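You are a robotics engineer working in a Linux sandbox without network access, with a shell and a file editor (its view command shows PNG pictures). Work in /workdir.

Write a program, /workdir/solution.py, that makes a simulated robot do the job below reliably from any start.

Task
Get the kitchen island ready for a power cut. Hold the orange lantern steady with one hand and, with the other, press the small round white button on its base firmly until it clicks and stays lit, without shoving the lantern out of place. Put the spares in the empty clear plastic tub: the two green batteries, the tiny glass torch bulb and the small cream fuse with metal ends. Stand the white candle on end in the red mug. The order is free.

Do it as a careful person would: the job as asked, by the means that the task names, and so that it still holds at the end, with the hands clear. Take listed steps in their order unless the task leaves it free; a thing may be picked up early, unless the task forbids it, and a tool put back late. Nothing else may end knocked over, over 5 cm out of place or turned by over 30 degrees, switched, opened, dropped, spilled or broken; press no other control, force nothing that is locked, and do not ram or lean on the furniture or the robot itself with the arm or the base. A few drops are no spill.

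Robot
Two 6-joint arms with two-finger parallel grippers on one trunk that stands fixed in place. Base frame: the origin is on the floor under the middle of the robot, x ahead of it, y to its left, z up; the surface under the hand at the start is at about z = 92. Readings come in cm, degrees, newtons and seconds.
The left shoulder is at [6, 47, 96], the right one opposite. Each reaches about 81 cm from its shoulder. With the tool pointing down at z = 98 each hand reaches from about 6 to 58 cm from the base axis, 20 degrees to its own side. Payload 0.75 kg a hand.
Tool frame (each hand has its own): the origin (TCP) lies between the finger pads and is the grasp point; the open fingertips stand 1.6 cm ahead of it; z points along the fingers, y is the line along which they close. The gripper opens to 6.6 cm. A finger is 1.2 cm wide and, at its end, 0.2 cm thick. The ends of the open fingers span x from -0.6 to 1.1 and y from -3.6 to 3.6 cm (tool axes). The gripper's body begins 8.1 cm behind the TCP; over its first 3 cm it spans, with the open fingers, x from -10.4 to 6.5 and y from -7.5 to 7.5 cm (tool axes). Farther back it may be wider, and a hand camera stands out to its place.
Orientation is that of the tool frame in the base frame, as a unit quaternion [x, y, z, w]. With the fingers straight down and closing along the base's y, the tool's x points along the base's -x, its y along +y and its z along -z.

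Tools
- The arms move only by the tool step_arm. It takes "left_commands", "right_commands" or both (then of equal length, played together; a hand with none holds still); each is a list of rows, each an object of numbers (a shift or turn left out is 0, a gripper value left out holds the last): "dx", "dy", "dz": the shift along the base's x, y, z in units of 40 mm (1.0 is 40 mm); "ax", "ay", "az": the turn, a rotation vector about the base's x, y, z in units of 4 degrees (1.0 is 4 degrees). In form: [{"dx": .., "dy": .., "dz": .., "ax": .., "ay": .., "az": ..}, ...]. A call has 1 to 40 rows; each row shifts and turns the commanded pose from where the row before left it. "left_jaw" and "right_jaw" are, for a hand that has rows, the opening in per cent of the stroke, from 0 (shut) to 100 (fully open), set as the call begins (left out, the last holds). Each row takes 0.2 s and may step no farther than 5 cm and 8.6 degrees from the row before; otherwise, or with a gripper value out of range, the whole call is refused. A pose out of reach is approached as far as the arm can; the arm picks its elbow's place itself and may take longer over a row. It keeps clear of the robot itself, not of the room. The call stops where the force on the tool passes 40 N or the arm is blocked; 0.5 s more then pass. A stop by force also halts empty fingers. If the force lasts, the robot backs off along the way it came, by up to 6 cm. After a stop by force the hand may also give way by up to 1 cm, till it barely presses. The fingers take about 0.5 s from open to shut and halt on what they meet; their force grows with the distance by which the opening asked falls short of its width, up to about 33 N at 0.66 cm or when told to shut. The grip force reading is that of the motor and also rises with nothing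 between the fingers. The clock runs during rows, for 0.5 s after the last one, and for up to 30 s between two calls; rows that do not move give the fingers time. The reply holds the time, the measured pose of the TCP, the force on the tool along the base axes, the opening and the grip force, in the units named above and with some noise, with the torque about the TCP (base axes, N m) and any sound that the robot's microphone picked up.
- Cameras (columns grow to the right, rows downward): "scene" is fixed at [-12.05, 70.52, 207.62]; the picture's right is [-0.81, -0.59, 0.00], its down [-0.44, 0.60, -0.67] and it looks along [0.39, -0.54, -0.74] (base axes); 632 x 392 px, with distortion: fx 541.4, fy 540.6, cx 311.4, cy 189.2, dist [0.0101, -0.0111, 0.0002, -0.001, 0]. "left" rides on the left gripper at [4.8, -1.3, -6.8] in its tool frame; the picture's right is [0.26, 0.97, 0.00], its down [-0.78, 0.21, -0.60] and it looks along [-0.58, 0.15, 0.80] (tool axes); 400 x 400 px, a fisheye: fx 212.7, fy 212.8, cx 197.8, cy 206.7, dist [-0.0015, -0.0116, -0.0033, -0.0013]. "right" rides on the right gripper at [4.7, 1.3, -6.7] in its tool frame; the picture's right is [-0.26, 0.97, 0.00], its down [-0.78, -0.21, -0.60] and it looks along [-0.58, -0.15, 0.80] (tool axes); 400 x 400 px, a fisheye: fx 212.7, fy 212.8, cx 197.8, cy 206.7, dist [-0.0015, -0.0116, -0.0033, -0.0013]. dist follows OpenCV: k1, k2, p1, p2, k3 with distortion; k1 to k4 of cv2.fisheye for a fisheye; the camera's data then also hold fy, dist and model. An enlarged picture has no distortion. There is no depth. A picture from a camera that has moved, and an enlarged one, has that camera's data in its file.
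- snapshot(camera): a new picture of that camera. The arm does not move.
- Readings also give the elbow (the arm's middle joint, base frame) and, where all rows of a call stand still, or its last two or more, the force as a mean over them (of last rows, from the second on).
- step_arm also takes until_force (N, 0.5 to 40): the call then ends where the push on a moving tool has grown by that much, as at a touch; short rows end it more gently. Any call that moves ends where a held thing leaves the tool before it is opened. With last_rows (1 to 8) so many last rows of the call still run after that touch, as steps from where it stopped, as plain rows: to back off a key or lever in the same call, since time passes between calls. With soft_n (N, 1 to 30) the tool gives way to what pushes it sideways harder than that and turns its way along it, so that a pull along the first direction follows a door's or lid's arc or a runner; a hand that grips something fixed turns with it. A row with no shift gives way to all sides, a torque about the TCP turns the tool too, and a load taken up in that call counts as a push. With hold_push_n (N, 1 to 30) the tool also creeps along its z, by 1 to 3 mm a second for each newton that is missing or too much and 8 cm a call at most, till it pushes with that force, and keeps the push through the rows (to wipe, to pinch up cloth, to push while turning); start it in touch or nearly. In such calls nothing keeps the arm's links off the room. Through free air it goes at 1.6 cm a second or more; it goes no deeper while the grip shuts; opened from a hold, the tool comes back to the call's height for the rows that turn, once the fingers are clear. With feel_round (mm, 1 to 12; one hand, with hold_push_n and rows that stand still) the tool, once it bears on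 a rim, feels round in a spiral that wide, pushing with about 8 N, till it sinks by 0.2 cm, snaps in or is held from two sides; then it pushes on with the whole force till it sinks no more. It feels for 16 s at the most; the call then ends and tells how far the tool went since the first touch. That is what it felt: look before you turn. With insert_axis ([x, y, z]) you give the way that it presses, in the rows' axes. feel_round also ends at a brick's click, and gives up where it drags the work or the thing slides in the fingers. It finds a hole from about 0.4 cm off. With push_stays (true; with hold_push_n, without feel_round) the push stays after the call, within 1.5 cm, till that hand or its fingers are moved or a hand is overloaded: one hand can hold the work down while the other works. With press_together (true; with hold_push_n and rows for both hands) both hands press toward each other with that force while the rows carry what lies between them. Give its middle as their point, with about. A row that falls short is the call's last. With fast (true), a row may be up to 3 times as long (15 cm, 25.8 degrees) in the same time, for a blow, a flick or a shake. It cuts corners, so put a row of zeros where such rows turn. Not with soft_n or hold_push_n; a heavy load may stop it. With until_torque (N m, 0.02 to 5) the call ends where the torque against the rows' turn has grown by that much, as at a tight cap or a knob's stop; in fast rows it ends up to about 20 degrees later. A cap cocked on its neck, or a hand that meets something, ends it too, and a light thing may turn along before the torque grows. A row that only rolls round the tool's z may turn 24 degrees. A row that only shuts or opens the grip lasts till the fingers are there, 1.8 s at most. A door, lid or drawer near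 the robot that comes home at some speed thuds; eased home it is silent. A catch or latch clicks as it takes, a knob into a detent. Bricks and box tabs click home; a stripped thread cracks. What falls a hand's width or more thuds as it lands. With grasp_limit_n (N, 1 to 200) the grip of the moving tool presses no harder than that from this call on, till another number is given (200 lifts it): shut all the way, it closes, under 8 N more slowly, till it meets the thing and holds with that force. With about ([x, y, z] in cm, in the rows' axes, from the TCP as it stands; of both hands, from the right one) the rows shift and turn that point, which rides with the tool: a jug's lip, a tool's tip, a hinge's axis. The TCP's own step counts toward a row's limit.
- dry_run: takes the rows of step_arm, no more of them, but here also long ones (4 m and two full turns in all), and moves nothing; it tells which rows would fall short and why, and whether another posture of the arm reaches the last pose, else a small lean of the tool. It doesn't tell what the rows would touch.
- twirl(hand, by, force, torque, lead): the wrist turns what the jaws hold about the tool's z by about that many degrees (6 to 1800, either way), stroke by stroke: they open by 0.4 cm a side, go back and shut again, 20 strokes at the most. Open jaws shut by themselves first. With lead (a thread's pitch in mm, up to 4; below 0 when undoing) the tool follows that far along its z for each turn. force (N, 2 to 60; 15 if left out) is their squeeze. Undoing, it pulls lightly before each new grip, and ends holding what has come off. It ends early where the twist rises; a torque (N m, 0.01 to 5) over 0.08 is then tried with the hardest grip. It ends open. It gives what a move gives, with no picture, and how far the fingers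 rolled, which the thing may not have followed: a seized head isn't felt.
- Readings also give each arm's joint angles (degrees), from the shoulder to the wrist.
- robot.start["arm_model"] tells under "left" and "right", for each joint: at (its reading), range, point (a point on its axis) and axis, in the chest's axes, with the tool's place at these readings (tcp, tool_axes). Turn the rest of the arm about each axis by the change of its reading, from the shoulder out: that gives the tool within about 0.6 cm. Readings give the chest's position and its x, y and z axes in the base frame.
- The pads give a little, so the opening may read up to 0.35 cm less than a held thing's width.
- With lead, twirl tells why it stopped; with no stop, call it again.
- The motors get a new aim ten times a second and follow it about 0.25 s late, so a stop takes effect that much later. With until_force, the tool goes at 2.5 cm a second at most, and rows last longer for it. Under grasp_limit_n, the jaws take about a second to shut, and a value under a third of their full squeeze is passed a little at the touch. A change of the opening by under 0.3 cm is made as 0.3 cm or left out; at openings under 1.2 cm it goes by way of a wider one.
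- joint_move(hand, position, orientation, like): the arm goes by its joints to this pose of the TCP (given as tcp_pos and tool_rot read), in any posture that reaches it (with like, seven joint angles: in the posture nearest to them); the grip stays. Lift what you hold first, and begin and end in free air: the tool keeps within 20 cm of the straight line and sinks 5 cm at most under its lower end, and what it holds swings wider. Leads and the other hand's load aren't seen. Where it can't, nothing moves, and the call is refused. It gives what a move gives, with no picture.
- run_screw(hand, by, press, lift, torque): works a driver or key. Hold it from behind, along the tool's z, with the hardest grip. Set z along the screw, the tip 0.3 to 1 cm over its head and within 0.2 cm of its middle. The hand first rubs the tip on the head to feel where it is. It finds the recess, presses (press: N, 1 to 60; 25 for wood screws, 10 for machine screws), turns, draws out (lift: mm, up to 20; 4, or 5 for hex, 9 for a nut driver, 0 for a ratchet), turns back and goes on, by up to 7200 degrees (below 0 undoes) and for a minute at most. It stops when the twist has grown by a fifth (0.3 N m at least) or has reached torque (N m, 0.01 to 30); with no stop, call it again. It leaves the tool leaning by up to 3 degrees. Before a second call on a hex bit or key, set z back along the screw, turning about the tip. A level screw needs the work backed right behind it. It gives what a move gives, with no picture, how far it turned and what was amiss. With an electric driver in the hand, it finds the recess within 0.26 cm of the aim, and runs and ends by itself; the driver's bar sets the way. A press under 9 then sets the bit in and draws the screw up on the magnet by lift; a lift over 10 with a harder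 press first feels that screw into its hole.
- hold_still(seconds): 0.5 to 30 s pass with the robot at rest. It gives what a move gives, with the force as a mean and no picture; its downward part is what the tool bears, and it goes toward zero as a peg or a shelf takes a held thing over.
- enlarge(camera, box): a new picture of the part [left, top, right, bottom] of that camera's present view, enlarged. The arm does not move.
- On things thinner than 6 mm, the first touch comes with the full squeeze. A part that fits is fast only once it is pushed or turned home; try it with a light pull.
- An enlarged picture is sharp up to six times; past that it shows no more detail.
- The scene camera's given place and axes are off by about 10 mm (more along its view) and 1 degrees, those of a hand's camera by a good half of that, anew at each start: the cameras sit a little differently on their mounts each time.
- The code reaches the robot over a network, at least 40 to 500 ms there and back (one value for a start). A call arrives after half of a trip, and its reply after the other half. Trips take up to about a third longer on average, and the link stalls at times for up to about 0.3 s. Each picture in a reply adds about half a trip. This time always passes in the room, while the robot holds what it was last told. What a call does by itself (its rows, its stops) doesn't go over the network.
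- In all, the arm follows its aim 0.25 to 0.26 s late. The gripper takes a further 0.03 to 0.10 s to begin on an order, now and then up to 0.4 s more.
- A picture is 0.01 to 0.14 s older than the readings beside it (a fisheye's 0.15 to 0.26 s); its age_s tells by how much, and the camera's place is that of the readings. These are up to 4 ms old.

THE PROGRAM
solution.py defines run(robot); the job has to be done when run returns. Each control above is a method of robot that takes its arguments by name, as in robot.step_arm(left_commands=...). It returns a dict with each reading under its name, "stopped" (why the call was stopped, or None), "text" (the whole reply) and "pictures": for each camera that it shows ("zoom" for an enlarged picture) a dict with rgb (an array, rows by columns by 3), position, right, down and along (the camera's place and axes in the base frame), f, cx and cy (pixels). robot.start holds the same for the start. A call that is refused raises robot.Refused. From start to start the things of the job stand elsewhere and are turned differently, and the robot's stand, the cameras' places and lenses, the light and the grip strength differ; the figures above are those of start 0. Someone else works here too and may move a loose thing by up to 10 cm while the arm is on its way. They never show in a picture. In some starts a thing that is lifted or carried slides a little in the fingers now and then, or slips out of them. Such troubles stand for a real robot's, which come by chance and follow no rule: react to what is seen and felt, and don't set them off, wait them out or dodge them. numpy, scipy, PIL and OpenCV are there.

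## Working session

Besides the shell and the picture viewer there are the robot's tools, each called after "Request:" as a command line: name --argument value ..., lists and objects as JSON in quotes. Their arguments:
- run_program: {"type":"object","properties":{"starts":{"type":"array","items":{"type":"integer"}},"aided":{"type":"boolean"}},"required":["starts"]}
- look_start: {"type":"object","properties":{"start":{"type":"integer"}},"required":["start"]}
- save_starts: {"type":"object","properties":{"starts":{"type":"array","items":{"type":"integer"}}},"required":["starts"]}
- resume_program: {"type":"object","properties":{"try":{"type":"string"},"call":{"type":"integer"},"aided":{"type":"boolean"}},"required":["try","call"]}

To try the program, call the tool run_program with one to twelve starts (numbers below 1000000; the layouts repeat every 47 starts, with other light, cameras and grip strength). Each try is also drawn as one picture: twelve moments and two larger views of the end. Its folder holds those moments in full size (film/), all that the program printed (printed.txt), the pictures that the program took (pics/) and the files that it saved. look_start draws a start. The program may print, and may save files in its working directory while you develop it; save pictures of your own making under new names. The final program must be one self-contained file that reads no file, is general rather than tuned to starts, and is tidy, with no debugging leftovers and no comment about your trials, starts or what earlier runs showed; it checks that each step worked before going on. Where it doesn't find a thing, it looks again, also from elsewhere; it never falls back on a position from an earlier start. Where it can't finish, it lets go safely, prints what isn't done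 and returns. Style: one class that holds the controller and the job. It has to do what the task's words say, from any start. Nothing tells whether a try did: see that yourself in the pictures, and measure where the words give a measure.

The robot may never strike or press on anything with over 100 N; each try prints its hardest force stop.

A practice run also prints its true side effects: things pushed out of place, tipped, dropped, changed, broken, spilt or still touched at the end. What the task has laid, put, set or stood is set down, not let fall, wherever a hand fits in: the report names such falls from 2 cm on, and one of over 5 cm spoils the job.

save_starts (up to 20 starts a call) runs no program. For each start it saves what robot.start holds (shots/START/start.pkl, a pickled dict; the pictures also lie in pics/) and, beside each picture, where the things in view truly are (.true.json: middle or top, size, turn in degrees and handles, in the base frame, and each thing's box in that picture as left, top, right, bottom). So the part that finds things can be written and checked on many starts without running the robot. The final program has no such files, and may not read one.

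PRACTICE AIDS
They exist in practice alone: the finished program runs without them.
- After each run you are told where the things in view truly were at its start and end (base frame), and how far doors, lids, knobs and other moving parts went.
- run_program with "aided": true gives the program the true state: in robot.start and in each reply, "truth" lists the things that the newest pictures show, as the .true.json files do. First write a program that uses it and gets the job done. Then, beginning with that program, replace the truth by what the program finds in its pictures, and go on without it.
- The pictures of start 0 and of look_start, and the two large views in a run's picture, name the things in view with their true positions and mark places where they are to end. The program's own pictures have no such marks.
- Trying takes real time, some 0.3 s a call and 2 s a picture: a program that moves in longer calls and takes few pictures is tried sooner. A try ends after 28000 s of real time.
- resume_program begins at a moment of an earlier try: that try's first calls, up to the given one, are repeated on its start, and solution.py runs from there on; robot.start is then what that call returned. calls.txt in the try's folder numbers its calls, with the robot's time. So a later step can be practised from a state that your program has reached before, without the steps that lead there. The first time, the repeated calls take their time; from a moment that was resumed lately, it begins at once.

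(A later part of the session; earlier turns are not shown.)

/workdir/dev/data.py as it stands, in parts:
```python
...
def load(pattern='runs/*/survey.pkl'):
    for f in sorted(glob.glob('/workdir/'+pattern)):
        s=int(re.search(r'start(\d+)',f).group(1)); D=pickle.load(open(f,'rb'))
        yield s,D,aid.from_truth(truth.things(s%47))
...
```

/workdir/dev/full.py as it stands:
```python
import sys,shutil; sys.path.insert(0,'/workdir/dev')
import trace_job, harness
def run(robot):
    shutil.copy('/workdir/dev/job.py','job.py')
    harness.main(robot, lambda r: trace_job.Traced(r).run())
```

Request:
run_program --starts '[34,35,36,37,38,39,40,41,42,43,44,45]'

```text
start 34: the program ran to its end; ended at 690 s after 342 calls; force stops 0; side effects: none; picture: runs/031_start34/film.png
truly, at the start (base frame, cm): wind-up lantern middle [58.1, -14.0, 105.4], turned 5.0 degrees; lantern switch middle [58.6, -20.3, 96.5], slid to -0.0 (shut 0.0, open 0.4); torch battery middle [53.8, 41.9, 95.0], turned -46.0 degrees; food tub middle [50.2, 29.3, 95.5], turned -5.0 degrees; torch battery middle [61.1, 44.4, 95.0], turned 86.0 degrees; torch bulb middle [52.4, 8.8, 92.6], turned -121.0 degrees; cartridge fuse middle [42.3, 17.2, 92.7], turned -6.0 degrees; household candle middle [44.6, -20.1, 93.0], turned 144.0 degrees; red mug middle [56.6, -37.1, 96.5], turned -91.0 degrees
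truly, at the end (base frame, cm): wind-up lantern middle [58.3, -14.2, 105.4], turned 2.0 degrees; lantern switch middle [58.5, -20.5, 96.5], slid to -0.0 (shut 0.0, open 0.4); torch battery middle [53.1, 29.5, 95.4], turned -98.0 degrees; food tub middle [50.4, 29.3, 95.5], turned -5.0 degrees; torch battery middle [49.6, 30.7, 95.4], turned 49.0 degrees; household candle middle [55.6, -31.9, 100.6], turned -129.0 degrees; red mug middle [56.2, -35.9, 96.5], turned -93.0 degrees
truly, parts that move: lantern switch slides from 0 (shut) to 4 (open) mm: -0 at the start, -0 to 4 on the way, -0 at the end; island bowl cupboard right drawer slides from 0 (shut) to 300 (open) mm: 0 at the start, 0 to 0 on the way, 0 at the end; lantern crank turns from 0 (shut) to 360 (open) degrees: 0 at the start, -0.2 to 0 on the way, -0.1 at the end; island gadget cupboard left drawer slides from 0 (shut) to 300 (open) mm: 0 at the start, 0 to 0 on the way, 0 at the end; island gadget cupboard right drawer slides from 0 (shut) to 300 (open) mm: 0 at the start, 0 to 0 on the way, 0 at the end
Setback: the bulb does not show where it was.
Setback: the candle has slipped out of the right hand.
Setback: something is in the right hand's way.
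The job is done.

start 35: the program ran to its end; ended at 573 s after 284 calls; force stops 0; side effects: none; picture: runs/031_start35/film.png
truly, at the start (base frame, cm): wind-up lantern middle [49.2, 0.2, 105.4], turned 172.0 degrees; lantern switch middle [50.1, 6.5, 96.5], slid to -0.0 (shut 0.0, open 0.4); torch battery middle [50.3, 30.3, 95.0], turned -35.0 degrees; food tub middle [50.1, 16.4, 95.5], turned 175.0 degrees; torch battery middle [46.0, 46.4, 95.0], turned -17.0 degrees; torch bulb middle [35.0, 27.4, 92.6], turned 174.0 degrees; cartridge fuse middle [33.7, 21.8, 92.7], turned -69.0 degrees; household candle middle [33.5, -3.1, 93.0], turned 14.0 degrees; red mug middle [44.2, -29.8, 96.5], turned 33.0 degrees; lantern crank middle [40.4, 1.5, 95.5], turned to 0.0 degrees (shut 0.0, open 360.0); juice glass middle [62.0, 40.0, 96.8], turned 90.0 degrees; island gadget cupboard right drawer middle [46.8, -51.7, 76.8], slid to 0.0 (shut 0.0, open 30.0); coconut piece middle [63.7, 24.7, 93.1], turned 105.0 degrees; coconut piece middle [63.7, 19.3, 93.1], turned 96.0 degrees; fried plantain piece middle [67.6, -38.4, 93.9], turned 90.0 degrees
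truly, at the end (base frame, cm): wind-up lantern middle [49.0, 0.2, 105.4], turned 164.0 degrees; lantern switch middle [50.8, 6.3, 96.5], slid to -0.0 (shut 0.0, open 0.4); torch battery middle [53.5, 16.4, 95.4], turned -101.0 degrees; food tub middle [50.0, 16.4, 95.5], turned 175.0 degrees; torch battery middle [48.4, 16.4, 94.1], turned -79.0 degrees; cartridge fuse middle [47.8, 12.4, 93.1], turned -95.0 degrees; household candle middle [42.4, -31.3, 100.6], turned 9.0 degrees; red mug middle [44.2, -29.8, 96.5], turned 33.0 degrees; sugar cane stick middle [59.2, 58.0, 93.4], turned -176.0 degrees; juice glass middle [62.0, 40.0, 96.8], turned 90.0 degrees
truly, parts that move: lantern switch slides from 0 (shut) to 4 (open) mm: -0 at the start, -0 to 4 on the way, -0 at the end; lantern crank turns from 0 (shut) to 360 (open) degrees: 0 at the start, -1.9 to 0 on the way, -1.8 at the end; island gadget cupboard right drawer slides from 0 (shut) to 300 (open) mm: 0 at the start, 0 to 0 on the way, 0 at the end; island gadget cupboard left drawer slides from 0 (shut) to 300 (open) mm: 0 at the start, 0 to 0 on the way, 0 at the end; island bowl cupboard right drawer slides from 0 (shut) to 300 (open) mm: 0 at the start, 0 to 0 on the way, 0 at the end; citrus press lever turns from 0 (shut) to 80 (open) degrees: -0 at the start, -0 to -0 on the way, -0 at the end
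Setback: the battery has slipped out of the left hand.
The job is done.

start 36: the program ran to its end; ended at 515 s after 272 calls; force stops 0; side effects: none; picture: runs/031_start36/film.png
truly, at the start (base frame, cm): wind-up lantern middle [55.2, -13.7, 105.4], turned 6.0 degrees; lantern switch middle [55.8, -20.0, 96.5], slid to -0.0 (shut 0.0, open 0.4); torch battery middle [50.2, 48.9, 95.0], turned 85.0 degrees; food tub middle [59.1, 18.6, 95.5], turned 108.0 degrees; torch battery middle [62.9, 43.7, 95.0], turned -119.0 degrees; torch bulb middle [52.1, 30.2, 92.6], turned -43.0 degrees; cartridge fuse middle [55.0, 38.2, 92.7], turned 20.0 degrees; household candle middle [44.7, 1.1, 93.0], turned 178.0 degrees; red mug middle [52.4, -29.2, 96.5], turned -75.0 degrees
truly, at the end (base frame, cm): wind-up lantern middle [55.1, -13.6, 105.4], turned 1.0 degrees; lantern switch middle [55.2, -19.9, 96.5], slid to -0.0 (shut 0.0, open 0.4); torch battery middle [58.2, 20.6, 95.4], turned -23.0 degrees; food tub middle [58.3, 18.4, 95.5], turned 109.0 degrees; torch battery middle [55.8, 17.4, 95.4], turned -46.0 degrees; torch bulb middle [59.5, 16.5, 93.0], turned 24.0 degrees; cartridge fuse middle [61.8, 18.1, 93.1], turned 41.0 degrees; household candle middle [51.6, -27.2, 100.6], turned -118.0 degrees; red mug middle [52.4, -29.2, 96.5], turned -75.0 degrees
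truly, parts that move: lantern switch slides from 0 (shut) to 4 (open) mm: -0 at the start, -0 to 4 on the way, -0 at the end; lantern crank turns from 0 (shut) to 360 (open) degrees: 0 at the start, 0 to 0 on the way, -0 at the end; island gadget cupboard right drawer slides from 0 (shut) to 300 (open) mm: 0 at the start, 0 to 0 on the way, 0 at the end; island gadget cupboard left drawer slides from 0 (shut) to 300 (open) mm: 0 at the start, 0 to 0 on the way, 0 at the end
The job is done.

start 37: the program ran to its end; ended at 550 s after 264 calls; force stops 0; side effects: none; picture: runs/031_start37/film.png
truly, at the start (base frame, cm): wind-up lantern middle [49.7, 0.3, 105.4], turned 177.0 degrees; lantern switch middle [50.0, 6.6, 96.5], slid to -0.0 (shut 0.0, open 0.4); torch battery middle [51.5, 42.8, 95.0], turned -89.0 degrees; food tub middle [54.5, 14.9, 95.5], turned -10.0 degrees; torch battery middle [49.4, 36.8, 95.0], turned 134.0 degrees; torch bulb middle [43.3, 11.0, 92.6], turned -160.0 degrees; cartridge fuse middle [44.1, 23.7, 92.7], turned 39.0 degrees; household candle middle [36.5, 3.2, 93.0], turned 175.0 degrees; red mug middle [44.2, -28.9, 96.5], turned -133.0 degrees; lantern crank middle [40.8, 0.8, 95.5], turned to 0.0 degrees (shut 0.0, open 360.0); island gadget cupboard right drawer middle [51.8, -46.6, 76.8], slid to 0.0 (shut 0.0, open 30.0)
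truly, at the end (base frame, cm): wind-up lantern middle [49.8, -0.1, 105.4], turned 174.0 degrees; lantern switch middle [50.4, 6.2, 96.5], slid to -0.0 (shut 0.0, open 0.4); torch battery middle [53.7, 12.5, 95.4], turned -113.0 degrees; food tub middle [54.5, 14.9, 95.5], turned -10.0 degrees; torch battery middle [52.1, 16.9, 95.4], turned 67.0 degrees; torch bulb middle [57.6, 13.0, 92.9], turned 49.0 degrees; cartridge fuse middle [57.0, 17.1, 93.1], turned -84.0 degrees; household candle middle [46.0, -27.5, 100.6], turned -138.0 degrees; red mug middle [44.2, -28.9, 96.5], turned -133.0 degrees
truly, parts that move: lantern switch slides from 0 (shut) to 4 (open) mm: -0 at the start, -0 to 4 on the way, -0 at the end; lantern crank turns from 0 (shut) to 360 (open) degrees: 0 at the start, -1 to 0 on the way, -0.9 at the end; island gadget cupboard right drawer slides from 0 (shut) to 300 (open) mm: 0 at the start, 0 to 0 on the way, 0 at the end; island gadget cupboard left drawer slides from 0 (shut) to 300 (open) mm: 0 at the start, 0 to 0 on the way, 0 at the end; island bowl cupboard right drawer slides from 0 (shut) to 300 (open) mm: 0 at the start, 0 to 0 on the way, 0 at the end
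The job is done.

start 38: the program ran to its end; ended at 667 s after 314 calls; force stops 0; side effects: none; picture: runs/031_start38/film.png
truly, at the start (base frame, cm): wind-up lantern middle [53.4, -26.7, 105.4], turned 3.0 degrees; lantern switch middle [53.8, -33.0, 96.5], slid to -0.0 (shut 0.0, open 0.4); torch battery middle [52.5, 25.7, 95.0], turned 27.0 degrees; food tub middle [55.5, 12.0, 95.5], turned 97.0 degrees; torch battery middle [45.1, 16.6, 95.0], turned 135.0 degrees; torch bulb middle [37.9, 7.8, 92.6], turned -120.0 degrees; cartridge fuse middle [42.2, 4.4, 92.7], turned 11.0 degrees; household candle middle [43.7, -24.9, 93.0], turned 4.0 degrees; red mug middle [42.3, -45.2, 96.5], turned 146.0 degrees; sugar cane stick middle [64.2, 43.0, 93.4], turned -176.0 degrees
truly, at the end (base frame, cm): wind-up lantern middle [52.6, -27.5, 105.4], turned 2.0 degrees; lantern switch middle [52.9, -33.8, 96.5], slid to -0.0 (shut 0.0, open 0.4); torch battery middle [53.6, 14.9, 95.4], turned 11.0 degrees; food tub middle [55.5, 12.0, 95.5], turned 97.0 degrees; torch battery middle [58.8, 13.1, 95.4], turned 89.0 degrees; household candle middle [43.9, -46.0, 100.6], turned -173.0 degrees; red mug middle [42.3, -45.2, 96.5], turned 146.0 degrees
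truly, parts that move: lantern switch slides from 0 (shut) to 4 (open) mm: -0 at the start, -0 to 4 on the way, -0 at the end; island bowl cupboard left drawer slides from 0 (shut) to 300 (open) mm: 0 at the start, 0 to 0 on the way, 0 at the end; cane mill crank turns from 0 (shut) to 360 (open) degrees: -0 at the start, -0 to -0 on the way, -0 at the end; island bowl cupboard right drawer slides from 0 (shut) to 300 (open) mm: 0 at the start, 0 to 0 on the way, 0 at the end; lantern crank turns from 0 (shut) to 360 (open) degrees: 0 at the start, -0.1 to 0 on the way, -0.1 at the end; island gadget cupboard left drawer slides from 0 (shut) to 300 (open) mm: 0 at the start, 0 to 0 on the way, 0 at the end
Setback: the candle has slipped out of the right hand.
The job is done.

start 39: the program ran to its end; ended at 443 s after 250 calls; force stops 0; side effects: none; picture: runs/031_start39/film.png
truly, at the start (base frame, cm): wind-up lantern middle [52.2, -5.3, 105.4], turned -8.0 degrees; lantern switch middle [51.3, -11.6, 96.5], slid to -0.0 (shut 0.0, open 0.4); torch battery middle [43.7, 35.2, 95.0], turned 158.0 degrees; food tub middle [56.8, 18.1, 95.5], turned -104.0 degrees; torch battery middle [51.4, 30.0, 95.0], turned 103.0 degrees; torch bulb middle [44.0, 4.7, 92.6], turned 165.0 degrees; cartridge fuse middle [45.8, 20.7, 92.7], turned 23.0 degrees; household candle middle [47.9, -22.8, 93.0], turned -85.0 degrees; red mug middle [45.4, -33.7, 96.5], turned -47.0 degrees; sugar cane stick middle [64.2, 53.0, 93.4], turned -176.0 degrees; juice glass middle [67.0, 35.0, 96.8], turned 90.0 degrees; sugar cane stick middle [67.8, 53.0, 93.4], turned -4.0 degrees
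truly, at the end (base frame, cm): wind-up lantern middle [52.0, -5.2, 105.4], turned -4.0 degrees; lantern switch middle [51.6, -11.6, 96.5], slid to -0.0 (shut 0.0, open 0.4); torch battery middle [60.4, 17.9, 95.4], turned 155.0 degrees; food tub middle [56.9, 18.1, 95.5], turned -104.0 degrees; torch battery middle [56.3, 20.8, 95.4], turned 67.0 degrees; household candle middle [44.7, -32.5, 100.6], turned -147.0 degrees; red mug middle [45.4, -33.7, 96.5], turned -47.0 degrees
truly, parts that move: lantern switch slides from 0 (shut) to 4 (open) mm: -0 at the start, -0 to 4 on the way, -0 at the end; island bowl cupboard right drawer slides from 0 (shut) to 300 (open) mm: 0 at the start, 0 to 0 on the way, 0 at the end; lantern crank turns from 0 (shut) to 360 (open) degrees: 0 at the start, -0.1 to 0 on the way, -0.1 at the end; island gadget cupboard right drawer slides from 0 (shut) to 300 (open) mm: 0 at the start, 0 to 0 on the way, 0 at the end; island gadget cupboard left drawer slides from 0 (shut) to 300 (open) mm: 0 at the start, 0 to 0 on the way, 0 at the end
Setback: the fuse does not show where it was.
Setback: something is in the left hand's way.
The job is done.

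start 40: the program ran to its end; ended at 651 s after 305 calls; force stops 0; side effects: none; picture: runs/031_start40/film.png
truly, at the start (base frame, cm): wind-up lantern middle [67.8, -11.2, 105.4], turned -89.0 degrees; lantern switch middle [61.5, -11.3, 96.5], slid to -0.0 (shut 0.0, open 0.4); torch battery middle [51.6, 18.8, 95.0], turned 17.0 degrees; food tub middle [65.5, 15.1, 95.5], turned -11.0 degrees; torch battery middle [63.8, 29.2, 95.0], turned -140.0 degrees; torch bulb middle [52.5, 8.1, 92.6], turned -136.0 degrees; cartridge fuse middle [47.9, 29.4, 92.7], turned 166.0 degrees; household candle middle [48.9, -7.7, 93.0], turned 173.0 degrees; red mug middle [49.4, -33.9, 96.5], turned -155.0 degrees
truly, at the end (base frame, cm): wind-up lantern middle [67.8, -11.5, 105.4], turned -91.0 degrees; lantern switch middle [61.5, -11.4, 96.5], slid to -0.0 (shut 0.0, open 0.4); torch battery middle [66.5, 12.2, 95.4], turned 85.0 degrees; food tub middle [65.6, 15.3, 95.5], turned -9.0 degrees; torch battery middle [62.6, 14.6, 95.4], turned 170.0 degrees; cartridge fuse middle [67.7, 17.6, 93.1], turned -111.0 degrees; household candle middle [51.3, -32.9, 100.6], turned -152.0 degrees; red mug middle [49.4, -33.9, 96.5], turned -155.0 degrees
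truly, parts that move: lantern switch slides from 0 (shut) to 4 (open) mm: -0 at the start, -0 to 4 on the way, -0 at the end; island bowl cupboard right drawer slides from 0 (shut) to 300 (open) mm: 0 at the start, 0 to 0 on the way, 0 at the end; island gadget cupboard right drawer slides from 0 (shut) to 300 (open) mm: 0 at the start, 0 to 0 on the way, 0 at the end; lantern crank turns from 0 (shut) to 360 (open) degrees: 0 at the start, 0 to 0 on the way, 0 at the end; island gadget cupboard left drawer slides from 0 (shut) to 300 (open) mm: 0 at the start, 0 to 0 on the way, 0 at the end; citrus press lever turns from 0 (shut) to 80 (open) degrees: -0 at the start, -0 to -0 on the way, -0 at the end
Setback: the battery comes to rest too high.
Setback: something is in the right hand's way.
The job is done.

start 41: the program ran to its end; ended at 537 s after 265 calls; force stops 0; side effects: none; picture: runs/031_start41/film.png
truly, at the start (base frame, cm): wind-up lantern middle [53.6, -20.3, 105.4], turned -83.0 degrees; lantern switch middle [47.3, -21.0, 96.5], slid to -0.0 (shut 0.0, open 0.4); torch battery middle [42.4, 29.9, 95.0], turned 142.0 degrees; food tub middle [53.9, 2.7, 95.5], turned -8.0 degrees; torch battery middle [57.6, 13.8, 95.0], turned -174.0 degrees; torch bulb middle [42.8, 6.5, 92.6], turned 138.0 degrees; cartridge fuse middle [41.7, 13.7, 92.7], turned 50.0 degrees; household candle middle [43.4, -22.3, 93.0], turned 173.0 degrees; red mug middle [49.9, -39.7, 96.5], turned 10.0 degrees; sugar cane stick middle [64.2, 43.0, 93.4], turned -175.0 degrees
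truly, at the end (base frame, cm): wind-up lantern middle [53.5, -20.5, 105.4], turned -83.0 degrees; lantern switch middle [47.2, -21.3, 96.5], slid to -0.0 (shut 0.0, open 0.4); torch battery middle [52.5, 0.9, 95.4], turned 179.0 degrees; food tub middle [53.9, 2.8, 95.5], turned -8.0 degrees; torch battery middle [53.0, 4.5, 95.4], turned 177.0 degrees; household candle middle [53.5, -41.9, 100.6], turned -139.0 degrees; red mug middle [55.3, -41.7, 96.5], turned 10.0 degrees; lantern crank middle [54.6, -29.3, 95.5], turned to 0.0 degrees (shut 0.0, open 360.0)
truly, parts that move: lantern switch slides from 0 (shut) to 4 (open) mm: -0 at the start, -0 to 4 on the way, -0 at the end; lantern crank turns from 0 (shut) to 360 (open) degrees: 0 at the start, 0 to 0 on the way, 0 at the end; island bowl cupboard left drawer slides from 0 (shut) to 300 (open) mm: 0 at the start, 0 to 0 on the way, 0 at the end; cane mill crank turns from 0 (shut) to 360 (open) degrees: -0 at the start, -0 to -0 on the way, -0 at the end; island bowl cupboard right drawer slides from 0 (shut) to 300 (open) mm: 0 at the start, 0 to 0 on the way, 0 at the end; island gadget cupboard left drawer slides from 0 (shut) to 300 (open) mm: 0 at the start, 0 to 0 on the way, 0 at the end
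Setback: the candle does not show where it was.
The job is done.

start 42: the program ran to its end; ended at 559 s after 306 calls; force stops 0; side effects: none; picture: runs/031_start42/film.png
truly, at the start (base frame, cm): wind-up lantern middle [49.3, -4.5, 105.4], turned 155.0 degrees; lantern switch middle [52.0, 1.3, 96.5], slid to -0.0 (shut 0.0, open 0.4); torch battery middle [32.3, 24.8, 95.0], turned 59.0 degrees; food tub middle [51.0, 20.0, 95.5], turned -82.0 degrees; torch battery middle [40.9, 41.7, 95.0], turned 67.0 degrees; torch bulb middle [44.5, 7.1, 92.6], turned 61.0 degrees; cartridge fuse middle [40.0, 26.1, 92.7], turned -82.0 degrees; household candle middle [35.8, -2.0, 93.0], turned 178.0 degrees; red mug middle [41.9, -29.9, 96.5], turned 161.0 degrees; lantern crank middle [41.2, -0.8, 95.5], turned to 0.0 degrees (shut 0.0, open 360.0); island gadget cupboard right drawer middle [46.8, -51.7, 76.8], slid to 0.0 (shut 0.0, open 30.0); coconut piece middle [63.7, 19.3, 93.1], turned 96.0 degrees; coconut piece middle [63.7, 24.7, 93.1], turned 105.0 degrees; fried plantain piece middle [67.6, -38.4, 93.9], turned 90.0 degrees; juice glass middle [63.0, 5.0, 96.8], turned 90.0 degrees
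truly, at the end (base frame, cm): wind-up lantern middle [49.1, -4.6, 105.4], turned 152.0 degrees; lantern switch middle [52.1, 1.0, 96.5], slid to -0.0 (shut 0.0, open 0.4); torch battery middle [50.3, 19.9, 95.4], turned 49.0 degrees; food tub middle [51.8, 19.9, 95.5], turned -81.0 degrees; torch battery middle [54.8, 20.8, 95.4], turned -29.0 degrees; cartridge fuse middle [51.3, 16.8, 93.1], turned -83.0 degrees; household candle middle [44.4, -30.9, 100.6], turned -135.0 degrees; red mug middle [41.9, -29.9, 96.5], turned 160.0 degrees; juice glass middle [62.0, 40.0, 96.8], turned 90.0 degrees; sugar cane stick middle [59.2, 58.0, 93.4], turned -176.0 degrees
truly, parts that move: lantern switch slides from 0 (shut) to 4 (open) mm: -0 at the start, -0 to 4 on the way, -0 at the end; lantern crank turns from 0 (shut) to 360 (open) degrees: 0 at the start, -0.6 to 0 on the way, -0.2 at the end; island gadget cupboard right drawer slides from 0 (shut) to 300 (open) mm: 0 at the start, 0 to 0 on the way, 0 at the end; island gadget cupboard left drawer slides from 0 (shut) to 300 (open) mm: 0 at the start, 0 to 0 on the way, 0 at the end; island bowl cupboard right drawer slides from 0 (shut) to 300 (open) mm: 0 at the start, 0 to 0 on the way, 0 at the end; citrus press lever turns from 0 (shut) to 80 (open) degrees: -0 at the start, -0 to -0 on the way, -0 at the end
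Setback: the mug does not show where it was.
The job is done.

start 43: the program ran to its end; ended at 509 s after 281 calls; force stops 0; side effects: none; picture: runs/031_start43/film.png
truly, at the start (base frame, cm): wind-up lantern middle [49.5, -0.6, 105.4], turned 163.0 degrees; lantern switch middle [51.4, 5.5, 96.5], slid to -0.0 (shut 0.0, open 0.4); torch battery middle [33.6, 40.2, 95.0], turned 76.0 degrees; food tub middle [48.6, 19.0, 95.5], turned -176.0 degrees; torch battery middle [47.3, 42.1, 95.0], turned 154.0 degrees; torch bulb middle [32.8, 18.7, 92.6], turned 62.0 degrees; cartridge fuse middle [38.0, 33.5, 92.7], turned -140.0 degrees; household candle middle [33.1, -16.2, 93.0], turned -162.0 degrees; red mug middle [52.3, -35.0, 96.5], turned -62.0 degrees; lantern crank middle [41.0, 2.0, 95.5], turned to 0.0 degrees (shut 0.0, open 360.0); juice glass middle [62.0, 40.0, 96.8], turned 90.0 degrees; island gadget cupboard right drawer middle [46.8, -51.7, 76.8], slid to 0.0 (shut 0.0, open 30.0); coconut piece middle [63.7, 24.7, 93.1], turned 105.0 degrees; coconut piece middle [63.7, 19.3, 93.1], turned 96.0 degrees; fried plantain piece middle [67.6, -38.4, 93.9], turned 90.0 degrees
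truly, at the end (base frame, cm): wind-up lantern middle [49.4, -1.1, 105.4], turned 159.0 degrees; lantern switch middle [51.7, 4.8, 96.5], slid to -0.0 (shut 0.0, open 0.4); torch battery middle [48.0, 21.0, 95.4], turned 29.0 degrees; food tub middle [48.8, 18.6, 95.5], turned -177.0 degrees; torch battery middle [49.2, 16.3, 95.4], turned 123.0 degrees; torch bulb middle [52.4, 15.3, 93.0], turned 31.0 degrees; cartridge fuse middle [51.6, 20.2, 93.1], turned -167.0 degrees; household candle middle [52.5, -33.3, 100.6], turned -128.0 degrees; red mug middle [52.3, -35.0, 96.5], turned -62.0 degrees; juice glass middle [62.0, 40.0, 96.8], turned 90.0 degrees; sugar cane stick middle [59.2, 58.0, 93.4], turned -176.0 degrees
truly, parts that move: lantern switch slides from 0 (shut) to 4 (open) mm: -0 at the start, -0 to 4 on the way, -0 at the end; lantern crank turns from 0 (shut) to 360 (open) degrees: 0 at the start, 0 to 0.1 on the way, 0.1 at the end; island gadget cupboard right drawer slides from 0 (shut) to 300 (open) mm: 0 at the start, 0 to 0 on the way, 0 at the end; island gadget cupboard left drawer slides from 0 (shut) to 300 (open) mm: 0 at the start, 0 to 0 on the way, 0 at the end; island bowl cupboard right drawer slides from 0 (shut) to 300 (open) mm: 0 at the start, 0 to 0 on the way, 0 at the end; kitchen scale tare button slides from 0 (shut) to 2 (open) mm: -0 at the start, -0 to -0 on the way, -0 at the end
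The job is done.

start 44: the program ran to its end; ended at 439 s after 234 calls; force stops 0; side effects: none; picture: runs/031_start44/film.png
truly, at the start (base frame, cm): wind-up lantern middle [41.3, -17.6, 105.4], turned -83.0 degrees; lantern switch middle [35.0, -18.4, 96.5], slid to -0.0 (shut 0.0, open 0.4); torch battery middle [36.9, 27.5, 95.0], turned -77.0 degrees; food tub middle [47.7, 8.5, 95.5], turned -180.0 degrees; torch battery middle [37.4, 21.7, 95.0], turned -44.0 degrees; torch bulb middle [48.8, -5.4, 92.6], turned 111.0 degrees; cartridge fuse middle [36.7, 5.5, 92.7], turned -139.0 degrees; household candle middle [36.4, -34.1, 93.0], turned -7.0 degrees; red mug middle [51.5, -44.9, 96.5], turned 63.0 degrees; lantern crank middle [42.4, -26.4, 95.5], turned to 0.0 degrees (shut 0.0, open 360.0); sugar cane stick middle [59.2, 48.0, 93.4], turned -176.0 degrees; sugar cane stick middle [62.8, 48.0, 93.4], turned -4.0 degrees; juice glass middle [62.0, -28.0, 96.8], turned 90.0 degrees; juice glass middle [62.0, 30.0, 96.8], turned 90.0 degrees; sugar cane stick middle [66.8, 48.0, 93.4], turned -4.0 degrees
truly, at the end (base frame, cm): wind-up lantern middle [41.6, -17.5, 105.4], turned -85.0 degrees; lantern switch middle [35.3, -18.1, 96.5], slid to -0.0 (shut 0.0, open 0.4); torch battery middle [50.8, 7.8, 95.4], turned -157.0 degrees; food tub middle [47.7, 8.3, 95.5], turned -179.0 degrees; torch battery middle [46.7, 8.8, 95.4], turned -15.0 degrees; torch bulb middle [45.5, 4.1, 93.0], turned 67.0 degrees; cartridge fuse middle [47.5, 5.3, 93.1], turned -103.0 degrees; household candle middle [51.2, -47.2, 100.6], turned -36.0 degrees; red mug middle [51.5, -44.9, 96.5], turned 63.0 degrees; lantern crank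 middle [42.4, -26.3, 95.5], turned to 0.1 degrees (shut 0.0, open 360.0)
truly, parts that move: lantern switch slides from 0 (shut) to 4 (open) mm: -0 at the start, -0 to 4 on the way, -0 at the end; lantern crank turns from 0 (shut) to 360 (open) degrees: 0 at the start, 0 to 0.1 on the way, 0.1 at the end; island gadget cupboard left drawer slides from 0 (shut) to 300 (open) mm: 0 at the start, 0 to 0 on the way, 0 at the end; island bowl cupboard right drawer slides from 0 (shut) to 300 (open) mm: 0 at the start, 0 to 0 on the way, 0 at the end; island gadget cupboard right drawer slides from 0 (shut) to 300 (open) mm: 0 at the start, 0 to 0 on the way, 0 at the end
Setback: the candle does not show where it was.
The job is done.

start 45: the program ran to its end; ended at 512 s after 258 calls; force stops 0; side effects: none; picture: runs/031_start45/film.png
truly, at the start (base frame, cm): wind-up lantern middle [48.2, -16.9, 105.4], turned -8.0 degrees; lantern switch middle [47.3, -23.2, 96.5], slid to -0.0 (shut 0.0, open 0.4); torch battery middle [36.5, 29.5, 95.0], turned -56.0 degrees; food tub middle [49.2, 15.8, 95.5], turned -62.0 degrees; torch battery middle [46.2, 35.3, 95.0], turned -11.0 degrees; torch bulb middle [38.7, -9.8, 92.6], turned 37.0 degrees; cartridge fuse middle [36.2, 23.4, 92.7], turned 36.0 degrees; household candle middle [36.8, -24.1, 93.0], turned 172.0 degrees; red mug middle [50.9, -40.7, 96.5], turned 165.0 degrees; sugar cane stick middle [59.2, 48.0, 93.4], turned -176.0 degrees; sugar cane stick middle [62.8, 48.0, 93.4], turned -4.0 degrees; juice glass middle [62.0, 30.0, 96.8], turned 90.0 degrees; sugar cane stick middle [66.8, 48.0, 93.4], turned -4.0 degrees
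truly, at the end (base frame, cm): wind-up lantern middle [48.1, -16.9, 105.4], turned -7.0 degrees; lantern switch middle [47.3, -23.2, 96.5], slid to -0.0 (shut 0.0, open 0.4); torch battery middle [50.1, 14.0, 95.4], turned 39.0 degrees; food tub middle [49.5, 15.9, 95.5], turned -61.0 degrees; torch battery middle [48.2, 18.2, 95.4], turned -7.0 degrees; cartridge fuse middle [51.9, 19.6, 93.1], turned 43.0 degrees; household candle middle [54.5, -32.1, 100.6], turned -59.0 degrees; red mug middle [52.5, -31.8, 96.5], turned 165.0 degrees; sugar cane stick middle [59.2, 48.0, 93.4], turned -176.0 degrees
truly, parts that move: lantern switch slides from 0 (shut) to 4 (open) mm: -0 at the start, -0 to 4 on the way, -0 at the end; island bowl cupboard left drawer slides from 0 (shut) to 300 (open) mm: 0 at the start, 0 to 0 on the way, 0 at the end; cane mill crank turns from 0 (shut) to 360 (open) degrees: -0 at the start, -0 to -0 on the way, -0 at the end; lantern crank turns from 0 (shut) to 360 (open) degrees: 0 at the start, -0.1 to 0 on the way, -0.1 at the end; island gadget cupboard left drawer slides from 0 (shut) to 300 (open) mm: 0 at the start, 0 to 0 on the way, 0 at the end; island bowl cupboard right drawer slides from 0 (shut) to 300 (open) mm: 0 at the start, 0 to 0 on the way, 0 at the end
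Setback: the battery does not show where it was.
Setback: the candle does not show where it was.
The job is done.
```

```bash
cd /workdir && ls runs/031_start34 runs/031_start34/pics | head -30; ls runs/031_start34/pics | wc -l; head -c 900 runs/031_start34/pics/$(ls runs/031_start34/pics | grep json | sed -n 20p); echo; head -20 runs/031_start34/calls.txt | cut -c1-200
```

```text
runs/031_start34:
calls.txt
film
film.png
pics
printed.txt
solution.py

runs/031_start34/pics:
000_left.json
000_left.png
000_right.json
000_right.png
000_scene.json
000_scene.png
004_zoom.json
004_zoom.png
005_zoom.json
005_zoom.png
006_zoom.json
006_zoom.png
007_zoom.json
007_zoom.png
008_zoom.json
008_zoom.png
009_zoom.json
009_zoom.png
010_zoom.json
010_zoom.png
013_left.json
188
{"position": [43.96, 30.04, 110.69], "right": [0.2605, 0.9324, -0.2503], "down": [0.8255, -0.0808, 0.5586], "along": [0.5007, -0.3521, -0.7907], "f": 212.7, "cx": 197.8, "cy": 206.7, "fy": 212.8, "dist": [-0.0015, -0.0116, -0.0033, -0.0013], "model": "fisheye", "age_s": 0.18}
1 4.7 s step_arm
2 6.5 s step_arm
3 6.7 s enlarge
4 7.0 s enlarge
5 7.2 s enlarge
6 7.5 s enlarge
7 7.8 s enlarge
8 8.0 s enlarge
9 8.3 s enlarge
10 12.9 s step_arm
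11 13.1 s snapshot
12 15.6 s step_arm
13 15.7 s snapshot
14 18.7 s step_arm
15 18.9 s snapshot
16 21.1 s step_arm
17 23.2 s step_arm
18 25.4 s step_arm
19 29.1 s step_arm
20 33.1 s step_arm
```

```bash
cd /workdir && cat > dev/tubs.py <<'E'
"""For each run: the last hand picture that looks down into the tub, and the last scene enlargement of it."""
import sys,glob,json,os,numpy as np,cv2
def proj(c,p):
    A=np.array([c['right'],c['down'],c['along']]); x,y,z=A@(p-c['position'])
    if c.get('model')=='fisheye':
        r=np.hypot(x,y); t=np.arctan2(r,z); x,y=x*t/r,y*t/r
    else: x,y=x/z,y/z
    return np.array([c['cx']+c['f']*x,c['cy']+c['f']*y]),z
tiles=[]
pre=sys.argv[1]
for a in sys.argv[2:]:
    n,x,y=a.split(','); run=f'/workdir/runs/{pre}_start{n}'; p=np.array([float(x),float(y),94.5]); best=None
    for f in sorted(glob.glob(run+'/pics/*_left.json')+glob.glob(run+'/pics/*_right.json')):
        c=json.load(open(f)); c['position']=np.array(c['position']); px,z=proj(c,p); d=c['position']-p
        if z>0 and np.linalg.norm(d)<27 and np.hypot(*d[:2])<0.75*d[2] and np.hypot(*(px-200))<150 and px[1]<190: best=(f,c,px,np.linalg.norm(d))
    f,c,px,d=best; im=cv2.imread(f[:-4]+'png'); h=8.5*c['f']/d; s=210/h
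    t=cv2.warpAffine(im,np.array([[s,0,210-s*px[0]],[0,s,210-s*px[1]]]),(420,420),flags=cv2.INTER_CUBIC)
    cv2.putText(t,f'{n} {os.path.basename(f)[:-5]}',(5,20),0,0.65,(0,255,255),2); tiles.append(t)
while len(tiles)%3: tiles.append(tiles[0]*0)
cv2.imwrite('/tmp/a.png',np.vstack([np.hstack(tiles[i:i+3]) for i in range(0,len(tiles),3)]))
E
python3 dev/tubs.py 031 34,50.4,29.3 35,50,16.4 38,55.5,12 39,56.9,18.1 40,65.6,15.3 41,53.9,2.8 42,51.8,19.9 45,49.5,15.9
```

```text
(no output)
```

View /tmp/a.png

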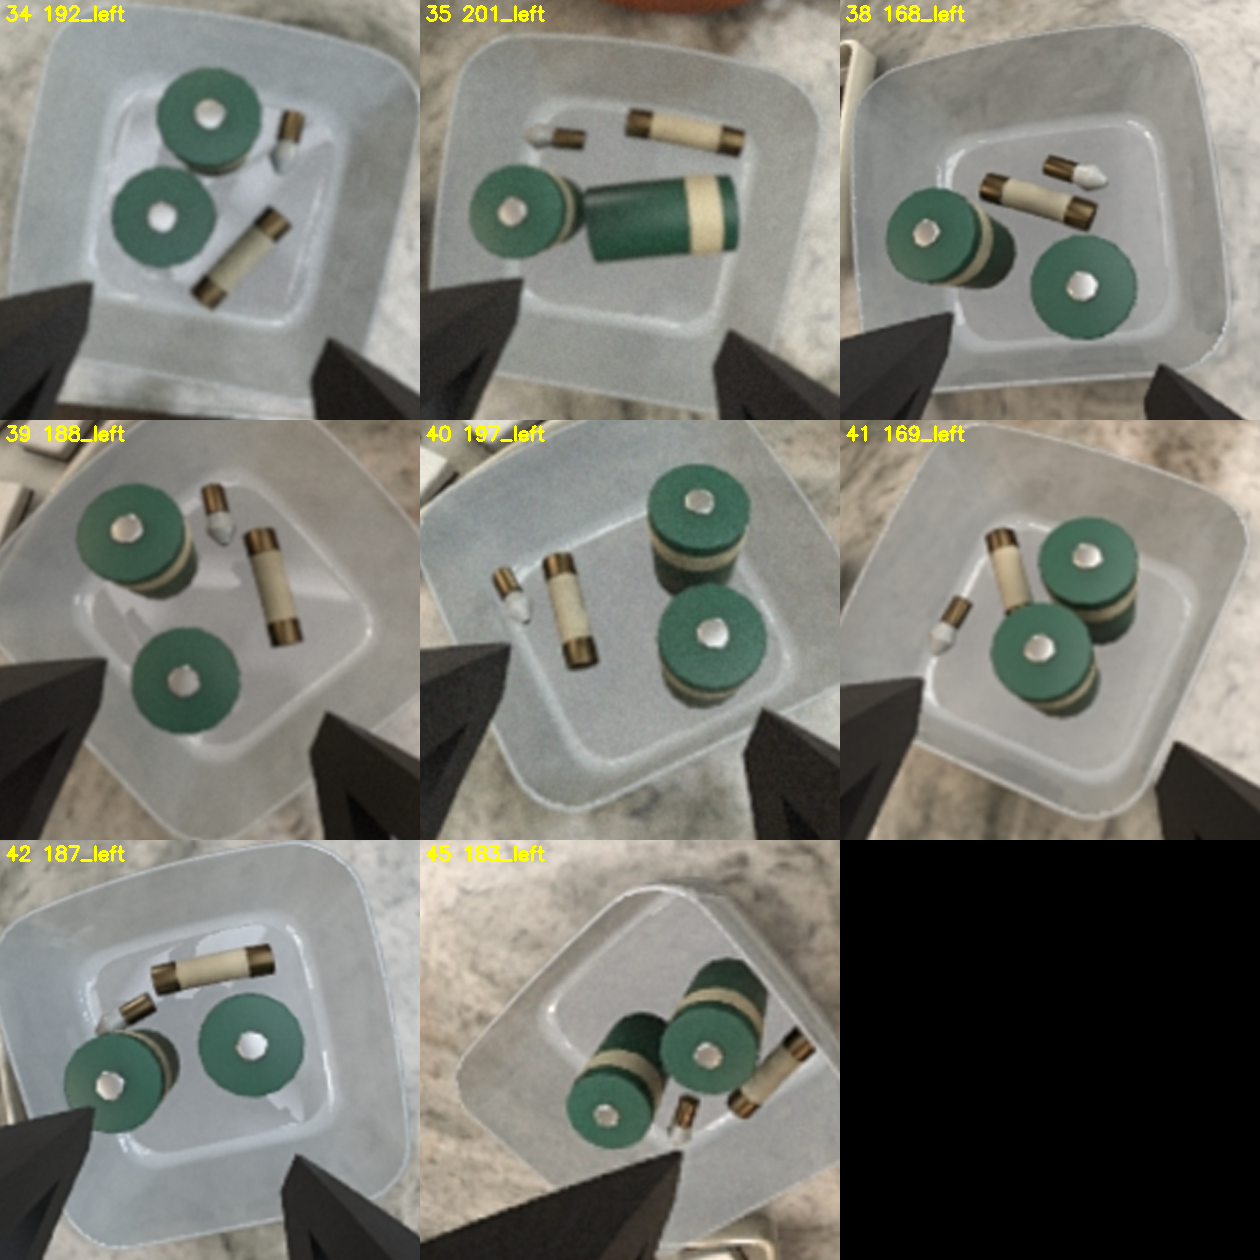

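```bash
cd /workdir && cp solution.py dev/final_v1.py && cp dev/full.py solution.py
```

```text
(no output)
```

Request:
run_program --starts '[34,39,40,35,38]' --aided true

```text
start 34: the program ran to its end; ended at 687 s after 362 calls; force stops 0; side effects: none; picture: runs/032_start34/film.png
truly, at the start (base frame, cm): wind-up lantern middle [58.1, -14.0, 105.4], turned 5.0 degrees; lantern switch middle [58.6, -20.3, 96.5], slid to -0.0 (shut 0.0, open 0.4); torch battery middle [53.8, 41.9, 95.0], turned -46.0 degrees; food tub middle [50.2, 29.3, 95.5], turned -5.0 degrees; torch battery middle [61.1, 44.4, 95.0], turned 86.0 degrees; torch bulb middle [52.4, 8.8, 92.6], turned -121.0 degrees; cartridge fuse middle [42.3, 17.2, 92.7], turned -6.0 degrees; household candle middle [44.6, -20.1, 93.0], turned 144.0 degrees; red mug middle [56.6, -37.1, 96.5], turned -91.0 degrees
truly, at the end (base frame, cm): wind-up lantern middle [58.4, -14.4, 105.4], turned 4.0 degrees; lantern switch middle [58.8, -20.8, 96.5], slid to -0.0 (shut 0.0, open 0.4); torch battery middle [50.4, 26.8, 95.4], turned -31.0 degrees; food tub middle [50.4, 29.6, 95.5], turned -4.0 degrees; torch battery middle [48.8, 31.1, 95.4], turned 69.0 degrees; cartridge fuse middle [52.6, 32.0, 93.1], turned 40.0 degrees; household candle middle [56.6, -33.2, 100.6], turned -132.0 degrees; red mug middle [56.6, -37.1, 96.5], turned -91.0 degrees
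truly, parts that move: lantern switch slides from 0 (shut) to 4 (open) mm: -0 at the start, -0 to 4 on the way, -0 at the end; lantern crank turns from 0 (shut) to 360 (open) degrees: 0 at the start, -0.6 to 0 on the way, -0.5 at the end; island gadget cupboard left drawer slides from 0 (shut) to 300 (open) mm: 0 at the start, 0 to 0 on the way, 0 at the end; island bowl cupboard right drawer slides from 0 (shut) to 300 (open) mm: 0 at the start, 0 to 0 on the way, 0 at the end; island gadget cupboard right drawer slides from 0 (shut) to 300 (open) mm: 0 at the start, 0 to 0 on the way, 0 at the end

start 39: the program ran to its end; ended at 437 s after 253 calls; force stops 0; side effects: none; picture: runs/032_start39/film.png
truly, at the start (base frame, cm): wind-up lantern middle [52.2, -5.3, 105.4], turned -8.0 degrees; lantern switch middle [51.3, -11.6, 96.5], slid to -0.0 (shut 0.0, open 0.4); torch battery middle [43.7, 35.2, 95.0], turned 158.0 degrees; food tub middle [56.8, 18.1, 95.5], turned -104.0 degrees; torch battery middle [51.4, 30.0, 95.0], turned 103.0 degrees; torch bulb middle [44.0, 4.7, 92.6], turned 165.0 degrees; cartridge fuse middle [45.8, 20.7, 92.7], turned 23.0 degrees; household candle middle [47.9, -22.8, 93.0], turned -85.0 degrees; red mug middle [45.4, -33.7, 96.5], turned -47.0 degrees; sugar cane stick middle [64.2, 53.0, 93.4], turned -176.0 degrees; juice glass middle [67.0, 35.0, 96.8], turned 90.0 degrees; sugar cane stick middle [67.8, 53.0, 93.4], turned -4.0 degrees
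truly, at the end (base frame, cm): wind-up lantern middle [52.1, -5.4, 105.4], turned -7.0 degrees; lantern switch middle [51.3, -11.7, 96.5], slid to -0.0 (shut 0.0, open 0.4); torch battery middle [59.4, 15.2, 95.4], turned -111.0 degrees; food tub middle [57.0, 18.0, 95.5], turned -103.0 degrees; torch battery middle [54.7, 20.9, 95.4], turned -176.0 degrees; household candle middle [44.3, -32.2, 100.6], turned -146.0 degrees; red mug middle [45.4, -33.7, 96.5], turned -47.0 degrees
truly, parts that move: lantern switch slides from 0 (shut) to 4 (open) mm: -0 at the start, -0 to 4 on the way, -0 at the end; island bowl cupboard right drawer slides from 0 (shut) to 300 (open) mm: 0 at the start, 0 to 0 on the way, 0 at the end; lantern crank turns from 0 (shut) to 360 (open) degrees: 0 at the start, 0 to 0 on the way, -0 at the end; island gadget cupboard right drawer slides from 0 (shut) to 300 (open) mm: 0 at the start, 0 to 0 on the way, 0 at the end; island gadget cupboard left drawer slides from 0 (shut) to 300 (open) mm: 0 at the start, 0 to 0 on the way, 0 at the end

start 40: the program ran to its end; ended at 658 s after 319 calls; force stops 1, the hardest at 40 N; side effects: none; picture: runs/032_start40/film.png
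truly, at the start (base frame, cm): wind-up lantern middle [67.8, -11.2, 105.4], turned -89.0 degrees; lantern switch middle [61.5, -11.3, 96.5], slid to -0.0 (shut 0.0, open 0.4); torch battery middle [51.6, 18.8, 95.0], turned 17.0 degrees; food tub middle [65.5, 15.1, 95.5], turned -11.0 degrees; torch battery middle [63.8, 29.2, 95.0], turned -140.0 degrees; torch bulb middle [52.5, 8.1, 92.6], turned -136.0 degrees; cartridge fuse middle [47.9, 29.4, 92.7], turned 166.0 degrees; household candle middle [48.9, -7.7, 93.0], turned 173.0 degrees; red mug middle [49.4, -33.9, 96.5], turned -155.0 degrees
truly, at the end (base frame, cm): wind-up lantern middle [68.0, -10.9, 105.4], turned -91.0 degrees; lantern switch middle [61.6, -10.7, 96.5], slid to -0.0 (shut 0.0, open 0.4); torch battery middle [64.0, 17.2, 95.4], turned 34.0 degrees; food tub middle [65.5, 15.1, 95.5], turned -11.0 degrees; torch battery middle [66.9, 14.2, 95.4], turned -108.0 degrees; cartridge fuse middle [66.9, 11.3, 93.1], turned -109.0 degrees; household candle middle [51.1, -33.1, 100.6], turned -152.0 degrees; red mug middle [49.4, -33.9, 96.5], turned -155.0 degrees
truly, parts that move: lantern switch slides from 0 (shut) to 4 (open) mm: -0 at the start, -0 to 4 on the way, -0 at the end; island bowl cupboard right drawer slides from 0 (shut) to 300 (open) mm: 0 at the start, 0 to 0 on the way, 0 at the end; lantern crank turns from 0 (shut) to 360 (open) degrees: 0 at the start, 0 to 0 on the way, 0 at the end; island gadget cupboard left drawer slides from 0 (shut) to 300 (open) mm: 0 at the start, 0 to 0 on the way, 0 at the end; island bowl cupboard left drawer slides from 0 (shut) to 300 (open) mm: 0 at the start, 0 to 0 on the way, 0 at the end; citrus press lever turns from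 0 (shut) to 80 (open) degrees: -0 at the start, -0 to -0 on the way, -0 at the end

start 35: the program ran to its end; ended at 522 s after 278 calls; force stops 0; side effects: none; picture: runs/032_start35/film.png
truly, at the start (base frame, cm): wind-up lantern middle [49.2, 0.2, 105.4], turned 172.0 degrees; lantern switch middle [50.1, 6.5, 96.5], slid to -0.0 (shut 0.0, open 0.4); torch battery middle [50.3, 30.3, 95.0], turned -35.0 degrees; food tub middle [50.1, 16.4, 95.5], turned 175.0 degrees; torch battery middle [46.0, 46.4, 95.0], turned -17.0 degrees; torch bulb middle [35.0, 27.4, 92.6], turned 174.0 degrees; cartridge fuse middle [33.7, 21.8, 92.7], turned -69.0 degrees; household candle middle [33.5, -3.1, 93.0], turned 14.0 degrees; red mug middle [44.2, -29.8, 96.5], turned 33.0 degrees; lantern crank middle [40.4, 1.5, 95.5], turned to 0.0 degrees (shut 0.0, open 360.0); juice glass middle [62.0, 40.0, 96.8], turned 90.0 degrees; island gadget cupboard right drawer middle [46.8, -51.7, 76.8], slid to 0.0 (shut 0.0, open 30.0); coconut piece middle [63.7, 24.7, 93.1], turned 105.0 degrees; coconut piece middle [63.7, 19.3, 93.1], turned 96.0 degrees; fried plantain piece middle [67.6, -38.4, 93.9], turned 90.0 degrees
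truly, at the end (base frame, cm): wind-up lantern middle [49.1, 0.3, 105.4], turned 164.0 degrees; lantern switch middle [50.8, 6.4, 96.5], slid to -0.0 (shut 0.0, open 0.4); torch battery middle [47.0, 17.2, 95.4], turned -83.0 degrees; food tub middle [49.9, 16.3, 95.5], turned 174.0 degrees; torch battery middle [52.0, 17.5, 95.4], turned -48.0 degrees; cartridge fuse middle [48.2, 13.4, 93.1], turned -109.0 degrees; household candle middle [42.4, -31.2, 100.6], turned 9.0 degrees; red mug middle [44.2, -29.8, 96.5], turned 33.0 degrees; sugar cane stick middle [59.2, 58.0, 93.4], turned -176.0 degrees; juice glass middle [62.0, 40.0, 96.8], turned 90.0 degrees
truly, parts that move: lantern switch slides from 0 (shut) to 4 (open) mm: -0 at the start, -0 to 4 on the way, -0 at the end; lantern crank turns from 0 (shut) to 360 (open) degrees: 0 at the start, -1.6 to 0 on the way, -1.5 at the end; island gadget cupboard right drawer slides from 0 (shut) to 300 (open) mm: 0 at the start, 0 to 0 on the way, 0 at the end; island gadget cupboard left drawer slides from 0 (shut) to 300 (open) mm: 0 at the start, 0 to 0 on the way, 0 at the end; island bowl cupboard right drawer slides from 0 (shut) to 300 (open) mm: 0 at the start, 0 to 0 on the way, 0 at the end; citrus press lever turns from 0 (shut) to 80 (open) degrees: -0 at the start, -0 to -0 on the way, -0 at the end

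start 38: the program ran to its end; ended at 593 s after 317 calls; force stops 0; side effects: none; picture: runs/032_start38/film.png
truly, at the start (base frame, cm): wind-up lantern middle [53.4, -26.7, 105.4], turned 3.0 degrees; lantern switch middle [53.8, -33.0, 96.5], slid to -0.0 (shut 0.0, open 0.4); torch battery middle [52.5, 25.7, 95.0], turned 27.0 degrees; food tub middle [55.5, 12.0, 95.5], turned 97.0 degrees; torch battery middle [45.1, 16.6, 95.0], turned 135.0 degrees; torch bulb middle [37.9, 7.8, 92.6], turned -120.0 degrees; cartridge fuse middle [42.2, 4.4, 92.7], turned 11.0 degrees; household candle middle [43.7, -24.9, 93.0], turned 4.0 degrees; red mug middle [42.3, -45.2, 96.5], turned 146.0 degrees; sugar cane stick middle [64.2, 43.0, 93.4], turned -176.0 degrees
truly, at the end (base frame, cm): wind-up lantern middle [53.4, -27.0, 105.4], turned 3.0 degrees; lantern switch middle [53.7, -33.3, 96.5], slid to -0.0 (shut 0.0, open 0.4); torch battery middle [54.0, 10.5, 95.4], turned 20.0 degrees; food tub middle [55.5, 12.7, 95.5], turned 95.0 degrees; torch battery middle [53.4, 14.6, 95.4], turned 94.0 degrees; household candle middle [44.4, -46.2, 100.6], turned -161.0 degrees; red mug middle [42.3, -45.2, 96.5], turned 146.0 degrees
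truly, parts that move: lantern switch slides from 0 (shut) to 4 (open) mm: -0 at the start, -0 to 4 on the way, -0 at the end; island bowl cupboard left drawer slides from 0 (shut) to 300 (open) mm: 0 at the start, 0 to 0 on the way, 0 at the end; cane mill crank turns from 0 (shut) to 360 (open) degrees: -0 at the start, -0 to -0 on the way, -0 at the end; island bowl cupboard right drawer slides from 0 (shut) to 300 (open) mm: 0 at the start, 0 to 0 on the way, 0 at the end; lantern crank turns from 0 (shut) to 360 (open) degrees: 0 at the start, -0.1 to 0 on the way, -0.1 at the end
```

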